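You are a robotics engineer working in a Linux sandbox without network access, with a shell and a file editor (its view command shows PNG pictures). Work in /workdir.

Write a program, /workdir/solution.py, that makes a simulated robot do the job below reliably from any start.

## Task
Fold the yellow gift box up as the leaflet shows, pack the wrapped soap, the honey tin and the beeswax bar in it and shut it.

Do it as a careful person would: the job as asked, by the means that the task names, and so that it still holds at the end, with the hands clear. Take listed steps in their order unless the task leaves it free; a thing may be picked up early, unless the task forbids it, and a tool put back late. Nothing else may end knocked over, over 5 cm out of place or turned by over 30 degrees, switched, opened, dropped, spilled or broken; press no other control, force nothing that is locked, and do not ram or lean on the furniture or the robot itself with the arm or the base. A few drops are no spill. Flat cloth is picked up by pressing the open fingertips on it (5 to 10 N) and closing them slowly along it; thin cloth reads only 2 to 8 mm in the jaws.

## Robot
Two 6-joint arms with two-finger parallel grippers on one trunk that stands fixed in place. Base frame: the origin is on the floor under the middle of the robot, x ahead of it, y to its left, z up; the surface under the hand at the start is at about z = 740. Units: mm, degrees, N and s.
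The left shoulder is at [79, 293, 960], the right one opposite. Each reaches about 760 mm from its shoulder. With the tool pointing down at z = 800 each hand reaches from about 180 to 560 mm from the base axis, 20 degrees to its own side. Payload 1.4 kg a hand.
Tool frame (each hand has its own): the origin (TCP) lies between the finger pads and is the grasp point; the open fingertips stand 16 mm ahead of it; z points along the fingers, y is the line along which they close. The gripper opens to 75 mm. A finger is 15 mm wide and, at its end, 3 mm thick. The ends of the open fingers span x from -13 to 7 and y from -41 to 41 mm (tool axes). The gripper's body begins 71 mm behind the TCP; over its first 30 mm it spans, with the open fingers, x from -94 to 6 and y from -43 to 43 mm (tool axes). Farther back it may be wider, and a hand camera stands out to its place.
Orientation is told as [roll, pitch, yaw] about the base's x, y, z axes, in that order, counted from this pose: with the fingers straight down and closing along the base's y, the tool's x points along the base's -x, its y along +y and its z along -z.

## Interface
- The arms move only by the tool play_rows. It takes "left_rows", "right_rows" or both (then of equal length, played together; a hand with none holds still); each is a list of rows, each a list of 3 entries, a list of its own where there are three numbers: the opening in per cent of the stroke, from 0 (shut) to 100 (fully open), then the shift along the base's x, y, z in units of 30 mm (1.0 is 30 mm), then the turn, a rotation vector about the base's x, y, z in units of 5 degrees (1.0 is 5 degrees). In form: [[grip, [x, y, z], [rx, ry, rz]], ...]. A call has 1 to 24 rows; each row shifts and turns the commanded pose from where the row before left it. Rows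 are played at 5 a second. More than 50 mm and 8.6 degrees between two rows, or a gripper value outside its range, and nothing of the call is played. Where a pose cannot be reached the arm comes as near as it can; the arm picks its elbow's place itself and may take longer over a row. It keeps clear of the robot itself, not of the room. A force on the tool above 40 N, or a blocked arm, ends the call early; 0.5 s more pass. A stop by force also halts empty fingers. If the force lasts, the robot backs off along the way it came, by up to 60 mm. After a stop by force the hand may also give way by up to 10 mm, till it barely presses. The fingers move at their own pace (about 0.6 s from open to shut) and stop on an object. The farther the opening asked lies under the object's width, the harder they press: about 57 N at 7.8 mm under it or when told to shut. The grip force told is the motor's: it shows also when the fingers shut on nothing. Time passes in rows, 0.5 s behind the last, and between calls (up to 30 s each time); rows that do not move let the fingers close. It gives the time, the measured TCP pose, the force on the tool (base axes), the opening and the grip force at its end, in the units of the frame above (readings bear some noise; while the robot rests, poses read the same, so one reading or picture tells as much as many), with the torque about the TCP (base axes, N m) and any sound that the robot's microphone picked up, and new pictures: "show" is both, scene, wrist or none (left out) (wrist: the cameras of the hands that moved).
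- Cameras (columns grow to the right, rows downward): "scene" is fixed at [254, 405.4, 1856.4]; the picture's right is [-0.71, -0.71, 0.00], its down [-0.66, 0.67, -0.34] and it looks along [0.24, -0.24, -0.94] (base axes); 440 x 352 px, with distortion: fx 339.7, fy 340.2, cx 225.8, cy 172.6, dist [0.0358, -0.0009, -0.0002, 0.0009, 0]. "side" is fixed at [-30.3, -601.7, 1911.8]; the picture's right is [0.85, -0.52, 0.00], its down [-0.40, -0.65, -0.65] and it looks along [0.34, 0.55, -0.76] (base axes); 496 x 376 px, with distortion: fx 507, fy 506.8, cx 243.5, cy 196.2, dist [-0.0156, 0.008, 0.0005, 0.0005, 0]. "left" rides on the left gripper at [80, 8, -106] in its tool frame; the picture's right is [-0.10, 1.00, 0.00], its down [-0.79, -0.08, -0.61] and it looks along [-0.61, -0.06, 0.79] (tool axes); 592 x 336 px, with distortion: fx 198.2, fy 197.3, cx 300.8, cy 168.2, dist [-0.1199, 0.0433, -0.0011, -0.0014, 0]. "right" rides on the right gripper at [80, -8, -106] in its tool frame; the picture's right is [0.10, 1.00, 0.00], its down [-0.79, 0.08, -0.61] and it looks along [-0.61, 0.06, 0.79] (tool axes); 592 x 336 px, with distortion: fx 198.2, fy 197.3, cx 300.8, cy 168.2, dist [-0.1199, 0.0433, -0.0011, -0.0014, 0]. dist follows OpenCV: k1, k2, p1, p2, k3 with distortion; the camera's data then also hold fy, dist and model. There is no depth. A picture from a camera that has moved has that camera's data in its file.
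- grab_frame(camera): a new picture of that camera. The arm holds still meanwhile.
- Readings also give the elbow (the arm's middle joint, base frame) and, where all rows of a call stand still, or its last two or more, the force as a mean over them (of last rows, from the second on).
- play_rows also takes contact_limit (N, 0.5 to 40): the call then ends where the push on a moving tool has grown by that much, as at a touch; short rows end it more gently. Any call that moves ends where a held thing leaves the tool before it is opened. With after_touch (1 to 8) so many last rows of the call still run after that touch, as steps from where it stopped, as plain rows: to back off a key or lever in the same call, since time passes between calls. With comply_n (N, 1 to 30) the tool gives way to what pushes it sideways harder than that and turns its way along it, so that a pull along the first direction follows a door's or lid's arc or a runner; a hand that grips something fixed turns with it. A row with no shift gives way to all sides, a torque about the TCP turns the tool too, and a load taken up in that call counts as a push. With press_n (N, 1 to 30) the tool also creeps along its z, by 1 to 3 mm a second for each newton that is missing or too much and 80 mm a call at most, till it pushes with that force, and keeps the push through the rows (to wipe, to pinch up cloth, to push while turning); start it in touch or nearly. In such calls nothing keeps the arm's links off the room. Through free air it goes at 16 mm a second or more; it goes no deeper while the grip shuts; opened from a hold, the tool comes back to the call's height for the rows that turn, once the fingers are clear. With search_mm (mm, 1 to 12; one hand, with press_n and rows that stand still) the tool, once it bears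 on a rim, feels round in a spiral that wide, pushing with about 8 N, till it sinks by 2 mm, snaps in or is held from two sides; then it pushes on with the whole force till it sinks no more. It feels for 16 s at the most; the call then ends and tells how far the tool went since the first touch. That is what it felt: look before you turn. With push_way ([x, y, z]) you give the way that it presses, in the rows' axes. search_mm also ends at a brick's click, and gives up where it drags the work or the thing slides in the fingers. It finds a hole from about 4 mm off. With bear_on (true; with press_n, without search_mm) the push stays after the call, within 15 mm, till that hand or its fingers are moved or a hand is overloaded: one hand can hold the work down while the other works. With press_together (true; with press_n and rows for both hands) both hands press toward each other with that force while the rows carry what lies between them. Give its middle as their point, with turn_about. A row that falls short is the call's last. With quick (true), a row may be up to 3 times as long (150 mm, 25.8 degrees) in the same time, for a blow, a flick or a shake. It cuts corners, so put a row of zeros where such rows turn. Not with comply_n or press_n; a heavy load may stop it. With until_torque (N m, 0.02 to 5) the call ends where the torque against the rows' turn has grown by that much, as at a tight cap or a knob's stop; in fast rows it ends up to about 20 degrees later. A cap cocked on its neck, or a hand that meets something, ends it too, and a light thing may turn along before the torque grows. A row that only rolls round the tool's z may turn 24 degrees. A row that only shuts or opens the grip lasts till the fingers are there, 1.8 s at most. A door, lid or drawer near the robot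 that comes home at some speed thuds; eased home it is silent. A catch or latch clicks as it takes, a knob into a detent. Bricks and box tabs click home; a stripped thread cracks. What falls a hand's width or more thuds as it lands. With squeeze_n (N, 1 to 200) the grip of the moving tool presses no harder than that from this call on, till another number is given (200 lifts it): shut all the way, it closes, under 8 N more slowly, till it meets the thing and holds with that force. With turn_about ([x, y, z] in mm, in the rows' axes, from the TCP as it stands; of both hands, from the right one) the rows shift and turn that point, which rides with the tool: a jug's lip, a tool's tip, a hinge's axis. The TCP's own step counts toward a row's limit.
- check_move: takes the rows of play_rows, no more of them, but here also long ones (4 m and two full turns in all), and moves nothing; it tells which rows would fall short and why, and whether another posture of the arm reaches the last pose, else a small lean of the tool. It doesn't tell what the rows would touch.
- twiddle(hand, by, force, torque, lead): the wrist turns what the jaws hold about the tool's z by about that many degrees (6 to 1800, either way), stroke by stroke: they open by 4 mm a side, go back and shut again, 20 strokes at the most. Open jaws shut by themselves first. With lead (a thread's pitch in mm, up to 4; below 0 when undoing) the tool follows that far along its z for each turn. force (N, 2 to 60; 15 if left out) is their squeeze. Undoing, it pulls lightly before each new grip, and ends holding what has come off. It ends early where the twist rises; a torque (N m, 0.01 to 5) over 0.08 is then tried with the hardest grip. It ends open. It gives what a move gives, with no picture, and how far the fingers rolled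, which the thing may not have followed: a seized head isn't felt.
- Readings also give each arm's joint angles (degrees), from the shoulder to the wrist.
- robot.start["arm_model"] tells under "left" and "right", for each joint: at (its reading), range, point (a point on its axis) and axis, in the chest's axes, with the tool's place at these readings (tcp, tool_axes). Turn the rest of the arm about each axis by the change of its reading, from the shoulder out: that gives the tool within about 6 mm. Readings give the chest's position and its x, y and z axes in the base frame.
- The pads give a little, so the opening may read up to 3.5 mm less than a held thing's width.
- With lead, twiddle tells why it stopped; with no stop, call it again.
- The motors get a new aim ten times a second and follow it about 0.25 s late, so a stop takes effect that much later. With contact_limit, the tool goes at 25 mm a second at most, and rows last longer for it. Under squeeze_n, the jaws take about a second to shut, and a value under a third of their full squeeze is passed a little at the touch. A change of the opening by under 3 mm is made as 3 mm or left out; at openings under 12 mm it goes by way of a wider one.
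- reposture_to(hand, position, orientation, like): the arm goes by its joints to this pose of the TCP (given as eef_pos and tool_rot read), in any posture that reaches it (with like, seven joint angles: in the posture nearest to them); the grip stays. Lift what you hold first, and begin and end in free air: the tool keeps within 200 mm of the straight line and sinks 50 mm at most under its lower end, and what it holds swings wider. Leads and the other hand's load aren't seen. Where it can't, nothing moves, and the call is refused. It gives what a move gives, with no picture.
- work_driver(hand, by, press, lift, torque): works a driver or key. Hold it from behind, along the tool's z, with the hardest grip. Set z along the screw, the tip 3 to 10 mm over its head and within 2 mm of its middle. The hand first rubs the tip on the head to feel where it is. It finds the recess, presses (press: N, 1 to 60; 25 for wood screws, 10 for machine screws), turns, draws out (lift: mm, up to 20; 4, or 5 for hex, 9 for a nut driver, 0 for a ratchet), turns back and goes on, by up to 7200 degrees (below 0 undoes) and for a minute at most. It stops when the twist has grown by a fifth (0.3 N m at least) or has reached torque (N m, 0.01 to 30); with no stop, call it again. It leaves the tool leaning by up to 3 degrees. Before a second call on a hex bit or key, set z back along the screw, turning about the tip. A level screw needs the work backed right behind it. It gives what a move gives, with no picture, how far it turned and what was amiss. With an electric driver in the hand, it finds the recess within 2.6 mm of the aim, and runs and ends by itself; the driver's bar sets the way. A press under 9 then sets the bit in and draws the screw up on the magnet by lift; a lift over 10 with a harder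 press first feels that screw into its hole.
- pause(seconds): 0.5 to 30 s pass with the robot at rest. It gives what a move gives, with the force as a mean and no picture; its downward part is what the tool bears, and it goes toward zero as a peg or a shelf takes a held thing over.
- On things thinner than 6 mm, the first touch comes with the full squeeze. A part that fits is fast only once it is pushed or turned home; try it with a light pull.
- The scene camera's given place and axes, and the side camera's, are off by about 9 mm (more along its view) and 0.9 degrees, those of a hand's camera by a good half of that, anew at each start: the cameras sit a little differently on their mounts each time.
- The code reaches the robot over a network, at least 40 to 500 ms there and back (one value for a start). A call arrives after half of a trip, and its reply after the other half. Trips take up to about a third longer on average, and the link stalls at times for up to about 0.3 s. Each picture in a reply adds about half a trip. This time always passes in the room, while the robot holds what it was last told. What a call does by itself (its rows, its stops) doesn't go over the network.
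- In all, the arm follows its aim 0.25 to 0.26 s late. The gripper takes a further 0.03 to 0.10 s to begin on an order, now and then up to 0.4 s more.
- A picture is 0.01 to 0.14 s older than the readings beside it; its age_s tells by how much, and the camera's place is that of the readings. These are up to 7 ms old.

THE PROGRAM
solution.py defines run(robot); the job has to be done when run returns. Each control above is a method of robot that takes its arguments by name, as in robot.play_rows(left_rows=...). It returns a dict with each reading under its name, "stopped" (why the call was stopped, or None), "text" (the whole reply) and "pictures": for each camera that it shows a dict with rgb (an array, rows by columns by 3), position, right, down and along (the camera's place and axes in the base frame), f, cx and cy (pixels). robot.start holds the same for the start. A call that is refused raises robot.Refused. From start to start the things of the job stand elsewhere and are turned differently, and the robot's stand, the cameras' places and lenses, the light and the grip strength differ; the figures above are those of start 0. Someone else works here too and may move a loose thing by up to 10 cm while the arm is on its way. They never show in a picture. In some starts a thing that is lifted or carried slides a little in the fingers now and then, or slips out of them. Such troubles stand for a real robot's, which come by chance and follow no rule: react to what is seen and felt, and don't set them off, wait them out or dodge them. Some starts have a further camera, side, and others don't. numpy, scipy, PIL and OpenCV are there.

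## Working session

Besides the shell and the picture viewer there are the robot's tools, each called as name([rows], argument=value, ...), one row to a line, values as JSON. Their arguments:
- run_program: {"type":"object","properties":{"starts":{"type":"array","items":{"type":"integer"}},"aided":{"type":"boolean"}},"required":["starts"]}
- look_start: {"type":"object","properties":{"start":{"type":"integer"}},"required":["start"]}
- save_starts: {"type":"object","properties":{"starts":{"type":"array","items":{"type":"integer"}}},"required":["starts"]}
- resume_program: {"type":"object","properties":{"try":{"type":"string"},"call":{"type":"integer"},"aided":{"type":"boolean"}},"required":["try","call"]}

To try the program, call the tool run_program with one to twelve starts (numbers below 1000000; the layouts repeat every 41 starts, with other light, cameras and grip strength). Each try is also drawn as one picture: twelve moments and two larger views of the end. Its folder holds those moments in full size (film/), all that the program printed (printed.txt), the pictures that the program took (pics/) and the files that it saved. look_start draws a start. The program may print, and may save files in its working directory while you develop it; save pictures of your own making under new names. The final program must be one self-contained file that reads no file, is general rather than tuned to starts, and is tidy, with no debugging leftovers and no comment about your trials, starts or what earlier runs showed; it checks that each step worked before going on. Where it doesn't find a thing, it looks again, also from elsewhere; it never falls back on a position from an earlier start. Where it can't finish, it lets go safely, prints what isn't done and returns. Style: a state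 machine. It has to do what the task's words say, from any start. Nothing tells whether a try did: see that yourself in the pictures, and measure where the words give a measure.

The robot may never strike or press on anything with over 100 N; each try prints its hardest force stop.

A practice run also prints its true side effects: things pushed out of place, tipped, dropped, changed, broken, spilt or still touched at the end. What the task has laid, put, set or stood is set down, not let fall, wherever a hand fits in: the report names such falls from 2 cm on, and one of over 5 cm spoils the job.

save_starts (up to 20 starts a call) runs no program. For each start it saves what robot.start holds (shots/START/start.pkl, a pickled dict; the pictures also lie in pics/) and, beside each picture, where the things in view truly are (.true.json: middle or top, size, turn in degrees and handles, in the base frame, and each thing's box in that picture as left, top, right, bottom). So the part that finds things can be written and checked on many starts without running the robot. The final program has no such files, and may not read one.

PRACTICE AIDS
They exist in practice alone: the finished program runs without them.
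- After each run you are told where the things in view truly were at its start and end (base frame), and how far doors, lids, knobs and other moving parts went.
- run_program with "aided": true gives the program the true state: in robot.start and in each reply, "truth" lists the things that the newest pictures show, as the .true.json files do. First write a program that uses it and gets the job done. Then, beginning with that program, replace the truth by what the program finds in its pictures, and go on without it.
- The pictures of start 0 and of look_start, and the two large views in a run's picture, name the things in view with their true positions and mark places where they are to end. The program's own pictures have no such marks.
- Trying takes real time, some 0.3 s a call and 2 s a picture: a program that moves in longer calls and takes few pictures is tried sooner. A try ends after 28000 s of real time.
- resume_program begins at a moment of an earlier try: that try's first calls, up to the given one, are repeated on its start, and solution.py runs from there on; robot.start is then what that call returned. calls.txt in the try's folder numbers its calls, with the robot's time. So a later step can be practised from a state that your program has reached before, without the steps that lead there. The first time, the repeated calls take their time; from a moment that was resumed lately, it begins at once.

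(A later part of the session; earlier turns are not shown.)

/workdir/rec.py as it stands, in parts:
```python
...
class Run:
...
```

```bash
cd /workdir && sed -n 470,900p src/e_job.py
```

```text
        best = (-np.inf, None)
        for way, tasks in ways:
            best = max(best, (self.planner.comfort_here(tasks, footing=footing), way), key=lambda pair: pair[0])
            if best[0] > AMPLE:
                break
        return best[1]

    def crease_ways(self, peak):
        return [((side, peak, anchor, y), [Task(side, sided(crease_front, side, {}, peak, anchor, y))])
                for side, y, anchor in itertools.product(HAND, (35, -35), (1, -1))]

    def raise_ways(self, angle):
        ways = []
        for (spot, y), slant, yaw, side in itertools.product(FRONT_PRESSES, slants_for(angle), PUSHING_YAWS, HAND):
            presser, swing = sided(press, -side, {}, *spot), sided(raise_front, side, {"front": angle}, slant, yaw, y)
            ways.append(((side, slant, yaw, y, spot), [Task(-side, presser, swing[0]), Task(side, swing, presser[-1])]))
        return ways

    def promising_tasks(self, programmes, places):
        """Tasks that have room at one of these places, the best first. A programme lists the ways of each step."""
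        cost, choices = norm((places - self.belief.place) * (1, 1, 6)) / 60, []
        for steps in programmes:
            scores = [np.array([self.planner.comfort(places, tasks, [], FLAT_FOOTING, 400) for _, tasks in ways])
                      for ways in steps]
            total = np.min([score.max(0) for score in scores], 0) - cost
            choices += [(total[k], [task for ways, score in zip(steps, scores) for task in ways[score[:, k].argmax()][1]])
                        for k in np.argsort(-total)[:3] if np.isfinite(total[k])]
        return [tasks for _, tasks in sorted(choices, key=lambda choice: -choice[0])]

    def drag_blank(self, programmes):
        """Slides the blank under the fingertips to where one of the programmes has room, if it can unturned."""
        here, folds = self.belief.place, self.belief.folds
        for places in (here + SHIFTS, here + NUDGES):
            places = places[self.planner.box_clearance(folds, places) > 6]
            for tasks in self.promising_tasks(programmes, places) if len(places) else ():
                plans = [plan for side in HAND
                         for plan in self.plan_station(side, "flat", lambda grip: tasks, [folds], places)]
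                if plans:
                    self.drag(*max(plans, key=lambda plan: plan[0])[1:])
                    raise Shifted("the blank has been slid")
        raise Trouble("there is no place with room for the front wall")

    def drag(self, side, option, legs):
        """The card slips under the fingertips, so they go farther than it has to where there is room."""
        here, grip = self.belief.place, sided(grip_flat, side, {}, *option)[-1]
        farther = ([leg + share * (leg - here) for leg in legs] for share in (0.3, 0.15) if legs)
        self.bring(side, "flat", option,
                   next((way for way in farther if self.planner.carry_room(side, grip, [here, *way])), legs))
        self.let_go(side)
        self.belief.locate(self.rig.view("scene"), 32, 60)
        self.look([side], ["front"])

    def crease_front(self):
        programmes = [(self.crease_ways(peak), self.raise_ways(rest_after(peak))) for peak in CREASE_PEAKS]
        way = self.first_with_room([way for creases, raises in programmes if self.first_with_room(raises)
                                    for way in creases], FLAT_FOOTING)
        if not way:
            return self.drag_blank(programmes)
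        side, *way = way
        force = 16 + 4 * min(self.tries[State.CREASE_FRONT, None], 3)
        path = self.begin(side, crease_front, *way, force)
        self.follow(side, path.stage("start"))
        for move in path.stage("ease"):
            if self.rig.gap(side) > 69:     # the table's friction keeps the outer fingertip from the edge
                self.follow(side, [move])
        self.follow(side, path.stage("roll"))
        self.expect(1, front=rest_after(way[0]))
        self.creased = True
        self.follow(side, path.stage("leave"))
        self.engaged.discard(side)

    def raise_front(self):
        ways = self.raise_ways(self.belief.folds["front"])
        way = self.first_with_room(pair for pair in ways if pair[0] != self.last_way) or self.first_with_room(ways)
        if not way:
            return self.drag_blank([[ways]])
        self.last_way = way
        side, *way, spot = way
        self.go_to(side, sided(raise_front, side, self.belief.folds, *way), self.belief.place)
        self.hold(-side, "press", press, *spot)
        path = self.begin(side, raise_front, *way)
        self.follow(side, path.stage("start"))
        self.follow(-side, [self.held(-side).then(force=vec(-3, 0, -16))])
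        self.follow(side, path.stage("over"))
        self.let_go(-side)
        for name in ("left front ear", "right front ear"):
            self.belief.reset(name, -10, 4)
        self.pushes += 1
        self.end(side, front=88)

    def take_tipped(self, side, operation, tilts):
        """The other hand tips the blank; this one takes a flap of it, and both lower it again."""
        path = self.begin(side, operation)
        grip = self.held(-side).then(force=0 * Z, stride=12)
        tips = Path(tilted(grip if side == LEFT else grip.mirrored(), tilt) for tilt in tilts).on(side)
        self.follow(-side, [grip, tips[0]])
        self.follow(side, path.stage("start"))
        self.rig.follow({side: path.stage("lower"), -side: tips[1:]}, self.belief.place)
        return path.stage("bend")

    def tipped_tasks(self, holder, grip, operation, tilts):
        path = sided(operation, -holder, self.belief.folds)
        tipped = Path([tilted(grip if holder == RIGHT else grip.mirrored(), tilts[0])]).on(-holder)[0]
        return path, [Task(-holder, path.stage("start", "lower"), tipped)]

    def raise_back(self):
        def tasks(holder, grip):
            path, tipping = self.tipped_tasks(holder, grip, raise_back, BACK_TILTS)
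            presser = sided(press, holder, {}, *BACK_PRESS)
            return tipping + [Task(holder, presser), Task(-holder, path.stage("bend"), presser[-1])]

        holder = self.station([LEFT, RIGHT], "front", tasks, [{"back": 40}, {"back": 60}])
        swing = self.take_tipped(-holder, raise_back, BACK_TILTS)
        self.holds[-holder] = "wing"
        self.expect(3, back=14, **{SIDE[-holder] + "wing": 20})
        self.hold(holder, "press", press, *BACK_PRESS)
        self.follow(-holder, swing)
        self.holds[-holder] = None
        self.expect(4, lid=-8, **{SIDE[-holder] + "wing": 3})
        self.belief.reset("back", 64, 6)
        self.let_go(holder)
        self.end(-holder, back=64)

    def side_station(self, side):
        """The other hand brings the box to where this one can do the ears and the flap of its side."""
        def tasks(holder, grip):
            path, tipping = self.tipped_tasks(holder, grip, crease_flap, FLAP_TILTS)
            ears = [sided(fold_ear, side, self.belief.folds, wall) for wall in self.open_ears(side)]
            return tipping + [Task(side, part, grip) for part in (path.stage("bend"), *ears)]

        self.station([-side], "front", tasks)

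    def fold_ears(self, side):
        self.side_station(side)
        self.bear_down(-side, 8)
        for wall in self.open_ears(side):
            name, path = f"{SIDE[side]}{wall} ear", self.begin(side, fold_ear, wall)
            self.flat_ears.discard(name)
            self.follow(side, path)
            self.end(side, *["back"] * (wall == "back"), **{name: 75})

    def crease_flap(self, side):
        self.side_station(side)
        bend = self.take_tipped(side, crease_flap, FLAP_TILTS)
        self.bear_down(-side, 6)
        self.follow(side, bend)
        self.expect(2, **{SIDE[side] + "top": 1, SIDE[side] + "inner": 1})
        self.end(side, **{SIDE[side] + "outer": 30})

    def roll_wall(self, side):
        folds, first = self.belief.folds, not self.latched
        rolls = {s: sided(roll_wall, s, folds) for s in HAND}
        if first:
            ear = sided(hold_back_ear, -side, folds)
            tasks = [Task(-side, ear), Task(side, rolls[side], ear[-1]), Task(-side, rolls[-side], rolls[side][-1])]
            if self.holds[side] != "front" or self.planner.comfort_here(tasks) < 6:
                self.station([side], "front", lambda holder, grip: [Task(-side, ear.stage("start"), grip), *tasks])
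            ear = self.hold(-side, "ear", hold_back_ear)
            self.expect(2, back=68, **{SIDE[-side] + "back ear": UPRIGHT})
        else:
            self.station([-side], "wall", lambda holder, grip: [Task(side, rolls[side], grip)])
            self.bear_down(-side, 6)
        path = self.begin(side, roll_wall)
        self.follow(side, path.stage("start"))
        if first:
            self.follow(-side, ear.stage("upright"))
        self.rolled.add(side)
        self.expect(8, **{SIDE[side] + name: angle for name, angle in CURLED.items()})
        if not self.latch(side, path):
            self.follow(side, sided(leave_wall, side, folds))
            self.engaged.discard(side)
            raise Trouble("the tab did not click")
        self.latched.add(side)
        self.expect(1, front=UPRIGHT, back=UPRIGHT, **{SIDE[side] + name: angle for name, angle in LATCHED.items()})
        self.follow(side, path.stage("hold"))
        self.holds[side] = "wall" if first else "latch"
        self.belief.loosen("lid", 4)
        self.let_go(-side)

    def latch(self, side, path):
        """Rolls the wall in and works on it until its tab is heard to click into the floor."""
        clicks = self.rig.clicks
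        self.follow(side, path.stage("roll"))
        for height in CLAMP_HEIGHTS:
            path = sided(roll_wall, side, self.belief.folds, height)
            for stage in ("clamp", "stroke", "harder"):
                self.follow(side, path.stage(stage))
                if self.rig.clicks > clicks:
                    return True
                if self.rig.gap(side) > 12:     # the tab has jammed on its way to the slot
                    break
        return False

    def facing(self, spot):
        """A frame at this spot whose x points away from the right shoulder."""
        return vec(*spot[:2], atan2(*(spot[:2] - shoulder_of(RIGHT)[:2])[::-1]))

    def look_down_on(self, spot):
        """A picture of a spot on the table, taken by the right hand from as near as it gets."""
        frame = self.facing(spot)
        paths = [Path.start((-back, 0, height), leaning(0, lean), STROKE) for back, height, lean in
                 ((-20, 110, 15), (20, 110, 30), (-60, 150, -10), (70, 125, 38), (150, 140, 40), (30, 220, 25))]
        card = placed(self.belief.place, np.vstack(panel_points(self.belief.folds, "cloud")))

        def room(path):
            spheres = self.planner.spheres(RIGHT, path[0], frame)
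            return min(self.planner.leeway(RIGHT, path[0], frame), apart(spheres, (card, np.zeros(len(card)))) - 15,
                       self.planner.clearance(*spheres) - 15, 6)

        self.go_to(RIGHT, max(paths, key=room), frame)
        return self.rig.view("right")

    def find_good(self, good):
        """Looks for a good until it has been seen twice at one spot, if possible from close by."""
        missed = None
        for lookout in [None, *LOOKOUTS]:
            for _ in range(3):
                if good in self.spots:
                    view, missed = self.look_down_on(self.spots[good]), self.forget(good)
                    if good in self.note_goods([view], [good]) and norm((self.spots[good] - missed)[:2]) < 40:
                        return True
            if lookout is None:
                self.park()
            views = [self.look_down_on(vec(*lookout))] if lookout else []
            found = self.note_goods(views + [self.rig.view(name) for name in self.rig.fixed_cameras])
            if good in found and missed is not None and good.shift(found[good], missed) < 10:
                return True
        return False

    def support_at(self, place):
        if self.board is None:
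            return BOARD_SIZE[2]
        on_board = (np.abs((vec(*place[:2], 0) - vec(*self.board[:2], 0)) @ rot(self.board[2] * Z)) < BOARD_SIZE / 2)
        return BOARD_SIZE[2] * on_board.all()

    def room_for(self, side, move, frames, good):
        """How clear a hand on a good stays of the box and of the other things."""
        card = placed(self.belief.place, np.vstack(panel_points(self.belief.folds, "cloud")))
        centres, radii = self.planner.spheres(side, move, frames)
        radii = radii - 13 * (radii < 20)       # the fingers are much flatter than their spheres
        return np.minimum(apart((centres, radii), (card, np.full(len(card), 8))),
                          self.planner.clearance(centres, radii, skip=("board", good)))

    def best_pick(self, good, place, sides, grasps, skews):
        """Hand, frame and grasp of the most comfortable grip on a good, or None."""
        turns = [(turn, 0) for turn in range(0, 360, 15)] if good.round else itertools.product((0, 180), skews)
        turns, skews = np.array(list(turns)).T
        frames, best = place + np.outer(turns + skews, Z), (2, None)
        for side, (lean, offset) in itertools.product(sides, grasps):
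            if good.round and offset:
                continue
            path = pick_good(good, self.support_at(place), (lean, offset))
            liking = 16 - np.abs(skews) / 4 + offset / 6 - abs(lean) / 20 - 2 * (side == LEFT)
            score = np.min([liking, self.room_for(side, path[2], frames, good),
                            *(self.planner.leeway(side, move, frames) for move in path)], 0)
            if score.max() > best[0]:
                best = score.max(), (side, frames[score.argmax()], (lean, offset))
        return best[1]

    def places_clear_of_goods(self):
        """The places at which the box leaves the right hand room to take the goods."""
        card, (axes, origins) = cKDTree(np.vstack(panel_points(self.belief.folds, "cloud"))), table_frame(PLACES)
        free = np.ones(len(PLACES), bool)
        for good, spot in self.spots.items():
            pick = self.best_pick(good, spot, [RIGHT], [PACKING_GRASP], (0,))
            if pick:
                centres, radii = self.planner.spheres(RIGHT, pick_good(good, 0, PACKING_GRASP)[2], pick[1])
                distances = card.query((centres - origins[:, None]) @ axes, distance_upper_bound=70)[0]
                free &= (distances - radii).min(-1) > 15
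        return PLACES[free]

    def pack(self, good):
        tasks = [Task(RIGHT, set_good(g, vec(*g.berth), PACKING_GRASP, PACK_HEIGHT)) for g in GOODS]
        if self.planner.comfort_here(tasks) < 6:
            self.station(sorted(HAND, key=lambda side: not self.holds[side]), "wall", lambda holder, grip: tasks,
                         liked=[self.places_clear_of_goods()])
        for side in HAND:
            self.let_go(side)
        if not self.find_good(good):
            if self.seen_inside(good):
                return self.packed.add(good)
            raise Trouble(f"the {good.name} is not to be seen")
        direct = self.best_pick(good, self.spots[good], [RIGHT], [PACKING_GRASP], (-10, 0, 10))
        if not direct:
            return self.fetch(good)
        self.pick(good, *direct)
        self.put(RIGHT, set_good(good, vec(*good.berth), PACKING_GRASP, PACK_HEIGHT), None)
        self.packed.add(good)

    def fetch(self, good):
        """Brings a good that is hard to reach to where the right hand can take it well."""
        most = 35 if good is WAX else 20
        pick = self.best_pick(good, self.spots[good], HAND, FETCHING_GRASPS, np.arange(-most, most + 1, 5))
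        if pick:
            self.pick(good, *pick)
            self.shuttle(good, *pick)
        else:
            self.pull(good)
        raise Shifted(f"the {good.name} has been brought nearer")

    def pick(self, good, side, frame, grasp):
        support = self.support_at(frame)
        path = pick_good(good, support, grasp)
        self.go_to(side, path, frame)
        spot = self.spots[good]
        if good.shift(self.note_goods([self.rig.view(HAND[side])], [good]).get(good, spot), spot) > 11:
            raise Shifted(f"the {good.name} has been moved")
        self.forget(good)
        self.engaged.add(side)
        self.follow(side, path, frame)
        self.load = side, set_good(good, support * Z, grasp, 85), frame
        self.engaged.discard(side)

    def put(self, side, path, place):
        """Sets the carried good down along a path in the frame at this place, or in the box."""
        self.go_to(side, path, self.belief.place if place is None else place)
        if place is None:
            self.look([side])
        self.engaged.add(side)
        self.follow(side, path.stage("start"), place)
        self.load = None
        self.follow(side, path.stage("leave"), place)
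        self.engaged.discard(side)

    def shuttle(self, good, side, frame, grasp):
        """Sets the carried good down on a free spot of the board or of the table."""
        middle = frame if self.board is None else self.board
        spots = [*placed(middle, np.outer(range(-100, 101, 25), Y))[:, :2],
                 *itertools.product(range(340, 541, 50), range(-440, -39, 50))]
        places = np.array([(*spot, yaw) for spot in spots for yaw in range(-90, 91, 30)])
        card = cKDTree(np.vstack(self.belief.rims()))

        def comfort(place):
            support = self.support_at(place)
            body = np.vstack([block(place, good.length + 10, good.width + wider, 20) for wider in (50, -good.width)])
            free = min(self.planner.clearance(body, skip=("board",) * bool(support)), card.query(body)[0].min() - 30)
            if free < 0 or body[:, 0].min() < self.planner.table_edge + 20:
                return -np.inf
            moves = [(side, move) for move in set_good(good, support * Z, grasp, 85)[:3:2]]
            moves += [(RIGHT, move) for move in pick_good(good, support, PACKING_GRASP)[:3:2]]
            room = min(18, *(self.planner.leeway(s, move, place) for s, move in moves))
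            if room > 3:
                room = min(room, *(self.room_for(s, move, place, good) for s, move in moves[1::2]))
            return room - norm(place - frame) / 100

        place = max(places, key=comfort)
        if comfort(place) < 0:
            raise Trouble(f"there is no free spot for the {good.name}")
        self.put(side, set_good(good, self.support_at(place) * Z, grasp, 85), place)
        self.note_spot(good, place)

    def pull(self, good):
        """Draws a good that no grasp reaches nearer, as far as its way is free."""
        place, frame = self.spots[good], self.facing(self.spots[good])
        way = rot(frame[2] * Z) @ X
        free = [distance for distance in range(10, 91, 10) if self.planner.clearance(
            block(place - distance * way, good.length, good.width, 20), skip=("board", good)) > 0]
        distance = max([d for k, d in enumerate(free) if d == 10 * k + 10] + [20])
        paths = [pull_good(good, self.support_at(place), lean, spin, distance)
                 for lean, spin in ((45, 0), (55, 90), (62, 90), (68, 90))]
        path = max(paths, key=lambda path: min(5, *(self.planner.leeway(RIGHT, move, frame) for move in path)))
        self.go_to(RIGHT, path, frame)
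        self.engaged.add(RIGHT)
        self.follow(RIGHT, path, frame)
        self.engaged.discard(RIGHT)
        self.note_spot(good, place - distance * way)

    def seen_inside(self, good):
        path = set_good(good, vec(0, 0, CARD), PACKING_GRASP, PACK_HEIGHT + 30)
        self.go_to(RIGHT, [path[0].then(gap=STROKE)], self.belief.place)
        views = [self.rig.view(name) for name in (*self.rig.fixed_cameras, "right")]
        return any(norm(place[:2] - self.belief.place[:2]) < 70 for view in views for height in (CARD, 20)
                   for _, place in spot_good(good, view, self.belief.camera(view), TABLE + height))

    def lid_station(self, holders, operations):
        """A holder brings the box to where the other hand can do the first of these, or all of them."""
        folds = self.belief.folds
        later = {**folds, "tuck": max(folds["tuck"], 78), "lid": -15}
        for count in range(len(operations), 0, -1):
            def tasks(holder, grip):
                return [Task(-holder, sided(operation, -holder, later if k else folds), grip)
                        for k, operation in enumerate(operations[:count])]
            try:
                holder = self.station(holders, "wall", tasks, [{"lid": -50}] * (crease_tuck in operations))
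            except Trouble:
                if count == 1 or self.engaged - {side for side in HAND if self.holds[side]}:
                    raise
            else:
                self.bear_down(holder, 6)
                return -holder

    def crease_tuck(self):
        side = self.lid_station([LEFT], [crease_tuck, fold_wing])
        self.follow(side, self.begin(side, crease_tuck))
        self.end(side, lid=-16, tuck=80)

    def fold_wing(self, side):
        last = self.belief.folds[SIDE[-side] + "wing"] >= 82
        self.lid_station([-side], [fold_wing, shut_lid] if last else [fold_wing])
        self.follow(side, self.begin(side, fold_wing))
        self.belief.loosen("lid", 4)
        self.end(side, **{SIDE[side] + "wing": 95})

    def shut_lid(self):
        side = self.lid_station(sorted(HAND, key=lambda side: not self.holds[side]), [shut_lid])
        path = self.begin(side, shut_lid)
        self.follow(side, path.stage("start"))
        self.holds[-side] = None
        way_out = release(self.held(-side), 100)
        self.follow(-side, way_out.to(way_out[-1].point + vec(0, -side * 70, 40)))
        self.engaged.discard(-side)
        self.follow(side, path.stage("shut"))
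        self.expect(2, tuck=92, **{SIDE[s] + "wing": 92 for s in HAND})
        self.belief.loosen("place", (8, 8, 4))
        self.end(side, lid=90)

    def press_lid(self):
        side = max(HAND, key=lambda s: self.planner.comfort_here([Task(s, sided(press_lid, s, self.belief.folds))]))
        self.follow(side, self.begin(side, press_lid))
        self.end(side, lid=90)

    def finish(self):
        self.park()
        self.look(check=["lid"])
        self.finished = self.belief.folds["lid"] >= 86


def run(robot):
    Job(robot).run()
```

```bash
cd /workdir && ls runs | tail -15 && cat dev.py && cat runs/061_start7/log.txt | cut -c1-220 | head -70
```

```text
060_start30
060_start39
060_start7
061_start1
061_start12
061_start13
061_start16
061_start26
061_start28
061_start29
061_start30
061_start37
061_start38
061_start5
061_start7


# ================================================================ development harness
import pickle, time, traceback, sys
np.set_printoptions(precision=1, suppress=True, linewidth=220)
TN = {"front wall": "front", "back wall": "back", "lid": "lid", "tuck flap": "tuck"}
for _s in ("left ", "right "):
    TN.update({_s + a: _s + b for a, b in (("outer wall", "outer"), ("wall top", "top"), ("inner wall", "inner"),
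              ("front ear", "front ear"), ("back ear", "back ear"), ("lid wing", "wing"))})
SH = lambda n: {"front": "F", "back": "B", "lid": "Lid", "tuck": "Tk"}.get(n) or n[0].upper() + "".join(w[0] for w in n.split()[1:])
class Cap(BaseException): pass
class Spy:
    def __init__(s, robot):
        s.r, s.start, s.Refused, s.n, s.t = robot, robot.start, robot.Refused, 0, 0.0
        s.f, s.tr, s.recs, s.looks, s.T, s.TF, s.place, s.tilt, s.troubles = open("log.txt", "w"), open("trace.txt", "w"), [], [], {}, {}, None, 0, 0
        s.note("start", robot.start, {})
    def log(s, *a):
        for f in (s.f, s.tr): print("%3d %5.1f" % (s.n, s.t), *a, file=f, flush=True)
    def note(s, name, reply, k):
        s.t = reply.get("t", s.t); old = dict(s.TF); op = s.place
        for t in reply.get("truth") or []:
            s.T[t["name"]] = t; n = t["name"].replace("yellow gift box", "").strip()
            if n in TN: s.TF[TN[n]] = t["now"]
            if t["name"] == "yellow gift box": s.place, s.tilt = vec(*t["centre"][:2], (t["yaw"] + 180) % 180 - 90), t.get("tilt", 0)
        s.recs.append((s.n, name, k, {a: ({c: {x: y for x, y in p.items() if x != "rgb"} for c, p in b.items()} if a == "pictures" else b) for a, b in reply.items()}))
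        what = name[:5] + "".join(" %s%d" % (h[0].upper(), len(k[h + "_rows"])) for h in ("left", "right") if h + "_rows" in k) + " " + str(k.get("camera", k.get("squeeze_n", k.get("seconds", ""))))
        ch = " ".join("%s%.0f" % (SH(n), a) for n, a in s.TF.items() if abs(a - old.get(n, 0)) > 0.5)
        mv = " box%s t%s" % (s.place, s.tilt) if s.place is not None and (op is None or norm(s.place - op) > 0.5 or s.tilt) else ""
        extra = [l for l in reply["text"].splitlines() if "heard" in l or "reach" in l] if name != "start" else []
        if name != "grab_frame" or ch or mv:
            print("%3d %5.1f  %-14s g%.1f/%.1f %s%s %s" % (s.n, s.t, what, reply.get("left_finger_gap", -1), reply.get("right_finger_gap", -1), ch, mv, (reply["stopped"] or "") + " ".join(extra)), file=s.tr, flush=True)
    def __getattr__(s, name):
        def f(**k):
            if s.t > CAP: raise Cap("time cap")
            s.n += 1; reply = getattr(s.r, name)(**k); s.note(name, reply, k); return reply
        return f
    def versus(s, B, names=()):
        if s.place is None: return "place %s %s" % (B.place, " ".join("%s%.0f" % (SH(n), B.folds[n]) for n in names))
        F = B.folds
        return "dplace %s " % (B.place - s.place) + " ".join("%s %.0f/%.0f" % (SH(n), F[n], s.TF[n]) for n in s.TF if n in names or abs(F[n] - s.TF[n]) > 5)
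def wrap(cls, name, before=None, after=None):
    inner = getattr(cls, name)
    def f(self, *a, **k):
        if before: before(self, *a, **k)
        r = inner(self, *a, **k)
        if after: after(self, r, *a, **k)
        return r
    setattr(cls, name, f)
def _view(self, r, name): r.call = SPY.n
wrap(Rig, "view", after=_view)
def _prelook(self, sides=(), check=()):
    SPY.looks.append(dict(n=SPY.n, mean=self.belief.mean.copy(), cov=self.belief.cov.copy(), sides=list(sides), check=list(check)))
wrap(Job, "look", before=_prelook, after=lambda self, r, sides=(), check=(): SPY.log("  look", list(sides), SPY.versus(self.belief, check)))
_convincing = convincing
def convincing(*a):
    SPY.lastfit = a; return _convincing(*a)
def _fit(self, r, views):
    m = SPY.lastfit
    if not r or m[0] < 0.7 * m[1] or m[2] > 25: SPY.log("  fit", "ok" if r else "FAILED", [v.name for v in views], "%d/%d chi %.0f" % m)
wrap(Belief, "fit", after=_fit)
def _state(self, r):
    SPY.state = "%s %s" % (r[0].name, getattr(r[1], "name", r[1]) or "")
    SPY.log(SPY.state, "at", self.belief.place.round(), {HAND[k][0]: v for k, v in self.holds.items() if v} or "", "| true " + " ".join("%s%.0f" % (SH(n), a) for n, a in SPY.TF.items() if abs(a) > 2.5))
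    SPY.looks.append(dict(n=SPY.n, mean=self.belief.mean.copy(), cov=self.belief.cov.copy(), state=SPY.state))
    if r[0].name in STOP_AT: raise Cap("reached " + r[0].name)
wrap(Job, "next_state", after=_state)
def _recover(self):
    e = sys.exc_info()[1]
    if e is None: return
    SPY.troubles += 1; SPY.log("TROUBLE", e, [f.name for f in traceback.extract_tb(e.__traceback__)][1:])
    if SPY.troubles > TROUBLES: raise Cap("too many troubles")
wrap(Job, "recover", before=_recover)
wrap(Job, "begin", before=lambda self, side, op, *a: SPY.log("  begin", HAND[side], op.__name__, [x for x in a if np.isscalar(x)]))
wrap(Job, "carry", before=lambda self, side, legs: SPY.log("  carry", HAND[side], self.holds[side], np.array(legs).round().tolist()))
wrap(Job, "pick", before=lambda self, good, side, frame, *a: SPY.log("  pick", good.name, HAND[side], frame, a, "true", [SPY.T.get(good.name, {}).get(k) for k in ("centre", "yaw")]))
def _goods(self, r, views, goods=GOODS):
    tr = lambda n: vec(*SPY.T[n]["centre"][:2], SPY.T[n]["yaw"]) if n in SPY.T else 0
    if len(self.calibrated) == 2: SPY.log("  goods", [v.name for v in views], [(g.name[-4:], p.round(), (p - tr(g.name) + 90) % 180 - 90) for g, p in r.items()])
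wrap(Job, "note_goods", after=_goods)
def _room(self, r, views):
    tr = lambda n: vec(*SPY.T[n]["centre"][:2], SPY.T[n]["yaw"]) if n in SPY.T else None
    SPY.log("  room", SPY.versus(self.belief), "leaflet" in self.planner.solids, "edge %.0f" % self.planner.table_edge, "board", self.board, tr("goods board"), [(g.name[-4:], p - tr(g.name) if g.name in SPY.T else p) for g, p in self.spots.items()])
wrap(Job, "note_room", after=_room)
def run(robot):
    global SPY
    SPY = Spy(robot)
    try:
        job = SPY.job = Job(SPY)
        (EXPERIMENT or Job.run)(job)
    except Cap as cap: print("stopped:", cap)
    except Exception:
        traceback.print_exc(file=SPY.f); print(traceback.format_exc()[-600:])
    finally:
        print("t %.0f in %s" % (SPY.t, getattr(SPY, "state", ""))); SPY.f.flush()
        pickle.dump((SPY.recs, SPY.looks), open("record.pkl", "wb"))
  0   0.0 SURVEY  at [400. 200.   0.]  | true 
  4   5.2   room dplace [ 0.1 -1.1  0.4]  True edge 307 board [637.5 -64.6  78. ] None [('soap', array([6.6, 0.3, 0.9])), (' bar', array([6.5, 1.1, 0.4])), (' tin', array([ 4.6,  2.8, 74.2]))]
  4   5.2 CALIBRATE 1 at [465. 346. -10.]  | true 
 23  42.9 CALIBRATE -1 at [463. 349. -10.]  | true 
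 45  79.6   goods ['scene', 'side', 'right'] [('soap', array([550., -50.,  73.]), array([ 5.2,  2.4, -0.7])), (' bar', array([635., -68.,  82.]), array([4.2, 2.9, 0.9])), (' tin', array([721., -86., 151.]), array([ 2.3, 
 45  79.6   room dplace [0.6 1.5 0.1]  True edge 307 board [635.6 -67.8  78. ] [631. -71.  77.] [('soap', array([ 5.2,  2.4, -0.7])), (' bar', array([4.2, 2.9, 0.9])), (' tin', array([ 2.3,  4.4, 74. ]))]
 45  79.6 CREASE_FRONT  at [466. 348. -10.]  | true 
 45  79.6   begin left crease_front [34, 1, 35, 20]
 48  94.4   look [1] dplace [0.7 1.6 0. ] 
 56 119.9 RAISE_FRONT  at [466. 349. -10.]  | true F11
 57 126.8   begin right press [33, 75, 16]
 60 132.5   look [-1] dplace [0.9 2.  0.1] 
 61 137.5 TROUBLE a move was cut short: stopped in row 11 (right hand): the arm was blocked; the commanded pose is now the measured one ['raise_front', 'hold', 'follow', 'follow', 'flush', 'play']
 71 151.4   look [1, -1] dplace [1.1 0.7 0.1] F 9/11 Ro -0/0 Ri -1/0 B 2/-0 Lo 1/0 Li -0/-0 Lw 0/0 Lid -3/0 Rw -1/0
 71 151.4 RAISE_FRONT  at [465. 349. -10.]  | true F11
 72 161.4   begin right press [33, 75, 16]
 75 167.1   look [-1] dplace [1.5 0.7 0.1] 
 76 172.2 TROUBLE a move was cut short: stopped in row 11 (right hand): the arm was blocked; the commanded pose is now the measured one ['raise_front', 'hold', 'follow', 'follow', 'flush', 'play']
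 86 186.1   look [1, -1] dplace [1.6 0.6 0.1] F 8/11 Ro 0/0 Ri -1/0 B 2/-0 Lo 0/0 Li 0/-0 Lw 0/0 Lid -2/0 Rw -1/0
 86 186.1 RAISE_FRONT  at [466. 349. -10.]  | true F11
 87 195.8   begin right press [33, 75, 16]
 90 201.5   look [-1] dplace [1.9 0.6 0.1] 
 91 206.5 TROUBLE a move was cut short: stopped in row 11 (right hand): the arm was blocked; the commanded pose is now the measured one ['raise_front', 'hold', 'follow', 'follow', 'flush', 'play']
101 220.4   look [1, -1] dplace [2.  0.4 0.1] F 8/11 Ro -0/-0 Ri -0/0 B 2/-0 Lo -0/0 Li 1/-0 Lw -0/0 Lid -2/0 Rw -2/0
101 220.4 RAISE_FRONT  at [466. 348. -10.]  | true F11
102 229.7   begin right press [33, 75, 16]
105 235.2   look [-1] dplace [2.2 0.5 0.1] 
106 240.3 TROUBLE a move was cut short: stopped in row 11 (right hand): the arm was blocked; the commanded pose is now the measured one ['raise_front', 'hold', 'follow', 'follow', 'flush', 'play']
```

```bash
cd /workdir && cat tp.py d17.py d18.py | head -150
```

```text
from rec import *
def tips(name,n0,n1,sides=(1,-1),frame=None):
    R=Run(name)
    for n in range(n0,n1+1):
        _,c,a,r=R.recs[n]
        if c=='grab_frame': continue
        B=R.belief(n);rd=R.readings(n);ax,o=table_frame(B.place if frame is None else frame);pl,F=R.truth(n);_,F0=R.truth(n-1);s=''
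        for side in sides:
            h=HAND[side]
            if c=='play_rows' and h+'_rows' not in a: continue
            A=B.true_posture(side,read_joints(rd,side));tip=(A.tcp+A.axes@TIP-o)@ax;z=ax.T@A.axes[:,2];y=ax.T@A.axes[:,1]
            s+=' %s tip%s z%s y%s g%.1f F%s'%(h[0].upper(),tip,(z*100).round().astype(int),(y*100).round().astype(int),rd[h+'_finger_gap'],(vec(*rd[h+'_wrist_force'])@ax).round().astype(int))
        ch=' '.join('%s%.0f'%(SH(k),v) for k,v in F.items() if abs(v-F0[k])>.5)
        if s: print(n,c[:2],s,ch,'CLICK'*('click' in r['text']),'STOP'*bool(r['stopped']))
if __name__=='__main__':
    for a in sys.argv[1:]:
        p=a.split(':');print('==',a);tips(p[0] if '_' in p[0] else sorted(glob.glob('runs/*_start'+p[0]))[-1][5:],int(p[1]),int(p[2]),{'L':(1,),'R':(-1,)}.get(p[3] if len(p)>3 else '',(1,-1)))
from rec import *
P=[];S=[]
for d in sorted(glob.glob('runs/05[89]_start*')+glob.glob('runs/06*_start*')):
    R=Run(d[5:]);cmd={}
    for n,c,a,r in R.recs:
        for side,h in HAND.items():
            if c=='start': cmd[h]=vec(*r[h+'_eef_pos']);continue
            if c=='play_rows' and h+'_rows' in a:
                cmd[h]=cmd[h]+30*np.sum([x[1] for x in a[h+'_rows']],0);e=norm(cmd[h]-r[h+'_eef_pos']);f=norm(vec(*r[h+'_wrist_force']))
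                if r['stopped'] and 'blocked' in r['stopped']: S.append((d[5:],n,h,round(e),len(a[h+'_rows'])))
                elif not r['stopped'] and e>55: P.append((e,f,d[5:],n))
        if c!='start' and (r['stopped'] or 'out of reach' in r['text'] or c=='reposture_to'):
            for h in HAND.values():
                if r['stopped'] or h+'_rows' in a or a.get('hand')==h: cmd[h]=vec(*r[h+'_eef_pos'])
print(S)
for lo in range(4,26,1):
    Q=sorted(p for p in P if lo<=p[1]<lo+1)
    if Q: print(lo,len(Q),[(round(p[0]),p[2][2:].replace('start',''),p[3]) for p in Q[-3:]])
from rec import *
for d in sorted(glob.glob('runs/%s_start*'%sys.argv[1])):
    R=Run(d[5:]);log=open(d+'/log.txt').read().splitlines()
    for l in log:
        if 'begin' in l and 'raise_front' in l:
            n0=int(l.split()[0]);h=l.split()[3];side=1 if h=='left' else -1
            ks=[n for n in range(n0,min(n0+14,len(R.recs))) if R.recs[n][2].get('seconds',0)>5]
            if not ks: continue
            n=ks[0];B=R.belief(n);ax,o=table_frame(B.place);s=''
            c=R.commands(n-1,side)[-1]
            for k in(n-1,n):
                rd=R.readings(k);A=B.true_posture(side,read_joints(rd,side));tip=(A.tcp+A.axes@TIP-o)@ax;pl,F=R.truth(k);sh=(vec(*(pl-R.truth(n0)[0])[:2],0)@ax)[0]
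                s+=' | F%.1f e%.0f r%.0f a%.0f f%s slid%.0f'%(F['front'],F['left front ear'],np.hypot(tip[0]+WALL_X-sh,tip[2]-1.5),atan2(tip[2]-1.5,-tip[0]-WALL_X+sh),(vec(*rd[h+'_wrist_force'])@ax).round().astype(int),sh)
            print(d[14:],l.split('raise_front')[1],s,'err %.0f'%norm(c[0]-rd[h+'_eef_pos']),'rest',[R.truth(n+k)[1]['front'] for k in(1,4)])
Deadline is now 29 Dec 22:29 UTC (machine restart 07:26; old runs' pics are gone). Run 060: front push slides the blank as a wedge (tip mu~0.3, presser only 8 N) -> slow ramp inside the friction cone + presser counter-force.
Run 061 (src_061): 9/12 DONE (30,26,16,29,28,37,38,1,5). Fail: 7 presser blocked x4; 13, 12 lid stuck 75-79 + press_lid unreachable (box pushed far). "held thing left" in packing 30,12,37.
```

```bash
cd /workdir && cat rec.py; python d17.py; python - <<'E'
from rec import *
R=Run('061_start7')
for n in (60,61,76):
    print(n,R.recs[n][1]); print(R.recs[n][3]['text'][:900])
E
```

```text
import os
os.environ.setdefault('OMP_NUM_THREADS','1');os.environ.setdefault('OPENBLAS_NUM_THREADS','1')
import pickle,json,glob,time,sys
for f in('a_geom','b_vision','c_motion','d_ops','e_job'): exec(compile(open('src/%s.py'%f).read(),'src/%s.py'%f,'exec'))
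np.set_printoptions(precision=1,suppress=True,linewidth=200)
_d=open('dev.py').read();exec(_d[_d.index('TN = '):_d.index('class Cap')])
class Run:
    def __init__(s,name):
        s.dir='runs/'+name;recs,s.looks=pickle.load(open(s.dir+'/record.pkl','rb'))
        s.recs=[]
        for r in recs:
            while len(s.recs)<r[0]: s.recs.append((len(s.recs),'refused',{},{'stopped':None,'text':''}))
            s.recs.append(r)
        fs=sorted(f for f in glob.glob(s.dir+'/pics/*.png') if '/000_' not in f)
        s.files=dict(zip([r[0] for r in s.recs if r[1]=='grab_frame'],sorted(fs,key=lambda f:int(os.path.basename(f).split('_')[0]))))
    def readings(s,n):
        r={}
        for k in range(max(0,n-6),n+1): r.update(s.recs[k][3])
        return r
    def view(s,n):
        c,p=next(iter(s.recs[n][3]['pictures'].items()));v=View(c,{**p,'rgb':cv2.imread(s.files[n])[...,::-1].copy()},s.readings(n));v.call=n;return v
    def views_after(s,n):
        o=[]
        while n+1<len(s.recs) and s.recs[n+1][1]=='grab_frame' and s.recs[n+1][2]['camera'] not in [v.name for v in o]: n+=1;o.append(s.view(n))
        return o
    def belief(s,n):
        l=[l for l in s.looks if l['n']<=n][-1];B=Belief();B.mean,B.cov=l['mean'].copy(),l['cov'].copy();return B
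    def truth(s,n):
        F={k:0. for k in FOLDS};pl=None
        for k in range(n+1):
            for t in s.recs[k][3].get('truth') or []:
                m=t['name'].replace('yellow gift box','').strip()
                if m in TN: F[TN[m]]=t['now']
                if t['name']=='yellow gift box': pl=vec(*t['centre'][:2],(t['yaw']+180)%180-90)
        return pl,F
    def commands(s,n,side):
        """commanded tool poses of the rows of call n"""
        h=HAND[side];p,R=None,None
        for k in range(n+1):
            _,name,a,r=s.recs[k];out=[]
            for g,d,w in a.get(h+'_rows',[]) if name=='play_rows' else []:
                p=p+30*vec(*d);R=rot(5*vec(*w))@R;out.append((p,R,g*.75))
            if k==0 or r['stopped'] or 'out of reach' in r['text'] or a.get('hand')==h: p,R=vec(*r[h+'_eef_pos']),from_rpy(r[h+'_tool_rot'])
        return out
def draw(B,v,scale=1,feat=False,dots=True):
    im=v.rgb[...,::-1].copy() if not feat else cv2.applyColorMap(np.uint8(np.clip((v.gold+.2)/.7,0,1)*255),cv2.COLORMAP_TURBO)
    im=cv2.resize(im,None,fx=scale,fy=scale,interpolation=cv2.INTER_CUBIC);cam=B.camera(v)
    for r in B.rims(): cv2.polylines(im,[np.int32(((v.project(cam,r)+.5)*scale-.5)*8)],True,(255,120,0),1,cv2.LINE_AA,3)
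    return im
def crop(B,v,size=420,rad=300,**k):
    if v.side: return draw(B,v,1,**k)
    cam=B.camera(v);c=placed(B.place,vec(40,0,30)[None])[0];u=v.project(cam,c);r=rad/norm(c-cam[1])*v.focal[0];sc=size/2/r
    im=cv2.copyMakeBorder(draw(B,v,sc,**k),size,size,size,size,0);x,y=np.int32(u*sc+size/2);return im[y:y+size,x:x+size]
def sheet(ims,cols,out='v/m.png'):
    rows=[ims[k:k+cols] for k in range(0,len(ims),cols)];W=max(sum(i.shape[1] for i in r) for r in rows);o=[]
    for r in rows:
        a=np.zeros((max(i.shape[0] for i in r),W,3),np.uint8);x=0
        for i in r: a[:i.shape[0],x:x+i.shape[1]]=i;x+=i.shape[1]
        o.append(a)
    cv2.imwrite(out,np.vstack(o))
[('058_start11', 109, 'right', 130, 11), ('058_start11', 123, 'right', 132, 11), ('058_start11', 137, 'right', 133, 11), ('058_start13', 112, 'right', 131, 11), ('058_start13', 126, 'right', 131, 11), ('058_start16', 70, 'right', 128, 10), ('058_start16', 84, 'right', 129, 10), ('058_start16', 108, 'right', 130, 10), ('058_start16', 484, 'left', 105, 2), ('058_start26', 62, 'right', 129, 11), ('058_start26', 76, 'right', 131, 11), ('058_start26', 90, 'right', 129, 11), ('058_start26', 104, 'right', 130, 11), ('058_start29', 59, 'right', 129, 11), ('058_start29', 73, 'right', 131, 11), ('058_start3', 71, 'right', 130, 11), ('058_start3', 85, 'right', 131, 11), ('058_start3', 99, 'right', 130, 11), ('058_start3', 113, 'right', 130, 11), ('058_start30', 235, 'left', 118, 5), ('059_start7', 61, 'right', 115, 12), ('059_start7', 76, 'right', 117, 12), ('059_start7', 109, 'right', 116, 12), ('061_start7', 61, 'right', 107, 11), ('061_start7', 76, 'right', 109, 11), ('061_start7', 91, 'right', 108, 11), ('061_start7', 106, 'right', 108, 11)]
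5 7 [(60, '9_2', 382), (62, '9_39', 482), (63, '1_30', 381)]
6 10 [(62, '1_26', 421), (63, '1_26', 399), (66, '8_16', 462)]
7 17 [(73, '9_21', 473), (73, '8_16', 303), (97, '1_1', 61)]
8 21 [(83, '9_13', 227), (93, '1_13', 69), (95, '1_26', 62)]
9 28 [(96, '1_29', 61), (96, '1_29', 67), (103, '9_26', 63)]
10 39 [(102, '9_13', 60), (102, '9_11', 92), (103, '9_2', 74)]
11 31 [(98, '0_7', 60), (101, '9_39', 106), (103, '9_16', 71)]
12 43 [(101, '9_3', 60), (104, '8_21', 219), (105, '8_25', 298)]
13 34 [(105, '8_21', 220), (106, '8_25', 299), (106, '9_7', 91)]
14 36 [(116, '8_8', 63), (116, '8_21', 60), (118, '8_0', 72)]
15 21 [(107, '8_16', 288), (118, '9_30', 295), (119, '8_29', 97)]
16 17 [(117, '9_26', 283), (118, '8_25', 134), (120, '8_16', 122)]
17 20 [(85, '9_7', 260), (110, '8_25', 71), (117, '8_25', 114)]
18 20 [(98, '9_16', 283), (99, '9_25', 138), (99, '9_11', 261)]
19 39 [(76, '9_7', 51), (79, '9_3', 208), (112, '8_25', 92)]
20 28 [(75, '9_7', 50), (76, '9_39', 73), (87, '8_11', 84)]
21 21 [(68, '1_38', 60), (69, '1_28', 60), (71, '1_38', 61)]
22 15 [(87, '9_25', 295), (89, '9_26', 244), (90, '8_29', 272)]
23 6 [(73, '8_39', 107), (77, '9_29', 78), (78, '1_28', 81)]
24 14 [(86, '9_39', 95), (87, '8_39', 105), (90, '9_29', 102)]
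25 6 [(86, '8_39', 86), (87, '8_39', 87), (105, '8_29', 273)]
60 grab_frame
taken
61 play_rows
t: 137.5
left_eef_pos: [311.9, 362.4, 830.6]
left_tool_rot: [-27.4, 3.9, 60.6]
left_wrist_force: [0.1, -0.6, 0.5]
left_moment: [-0.03, 0.0, 0.0]
left_finger_gap: 0.0
left_gripper_force: 40.9
left_joint angles: [-34.8, 9.2, 0.0, 137.8, 23.7, 63.9, 28.9]
left_elbow: [110.9, 335.1, 1221.0]
right_eef_pos: [481.2, 255.8, 758.3]
right_tool_rot: [51.8, -21.1, -18.3]
right_wrist_force: [3.7, 3.6, -1.1]
right_moment: [0.06, -0.02, 0.03]
right_finger_gap: 0.0
right_gripper_force: 41.3
right_joint angles: [48.3, 80.9, 0.0, 43.6, 1.0, 83.7, 59.4]
right_elbow: [247.2, -91.0, 1001.9]
right joints allow a turn about the tool's z of: [50.0, -180.0]
chest position: [-0.1, -0.0, 960.1]
chest axes: [[1.0, 0.0, 0.0], [0.0, 1.0, 0.0], [0.0, 0.0, 1.0]]
stops so far: 1
stopped in row 11 (right hand): the arm was blocked; the commanded pose is now the measured one
76 play_rows
t: 172.2
left_eef_pos: [310.0, 365.4, 829.1]
left_tool_rot: [-24.4, 12.7, 78.8]
left_wrist_force: [-0.4, -0.9, -0.5]
left_moment: [-0.03, 0.03, 0.01]
left_finger_gap: 0.0
left_gripper_force: 41.5
left_joint angles: [-37.8, 9.4, 0.0, 139.8, 23.1, 63.7, 45.6]
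left_elbow: [109.9, 338.9, 1220.0]
right_eef_pos: [482.0, 258.1, 757.8]
right_tool_rot: [52.0, -21.1, -18.2]
right_wrist_force: [2.6, 3.6, -0.3]
right_moment: [0.11, 0.03, 0.02]
right_finger_gap: 0.0
right_gripper_force: 41.6
right_joint angles: [48.3, 81.7, 0.0, 41.9, 1.6, 83.6, 59.4]
right_elbow: [247.0, -90.0, 998.0]
right joints allow a turn about the tool's z of: [50.0, -180.0]
chest position: [-0.1, -0.0, 960.1]
chest axes: [[1.0, 0.0, 0.0], [0.0, 1.0, 0.0], [0.0, 0.0, 1.0]]
stops so far: 2
stopped in row 11 (right hand): the arm was blocked; the commanded pose is now the measured one
```

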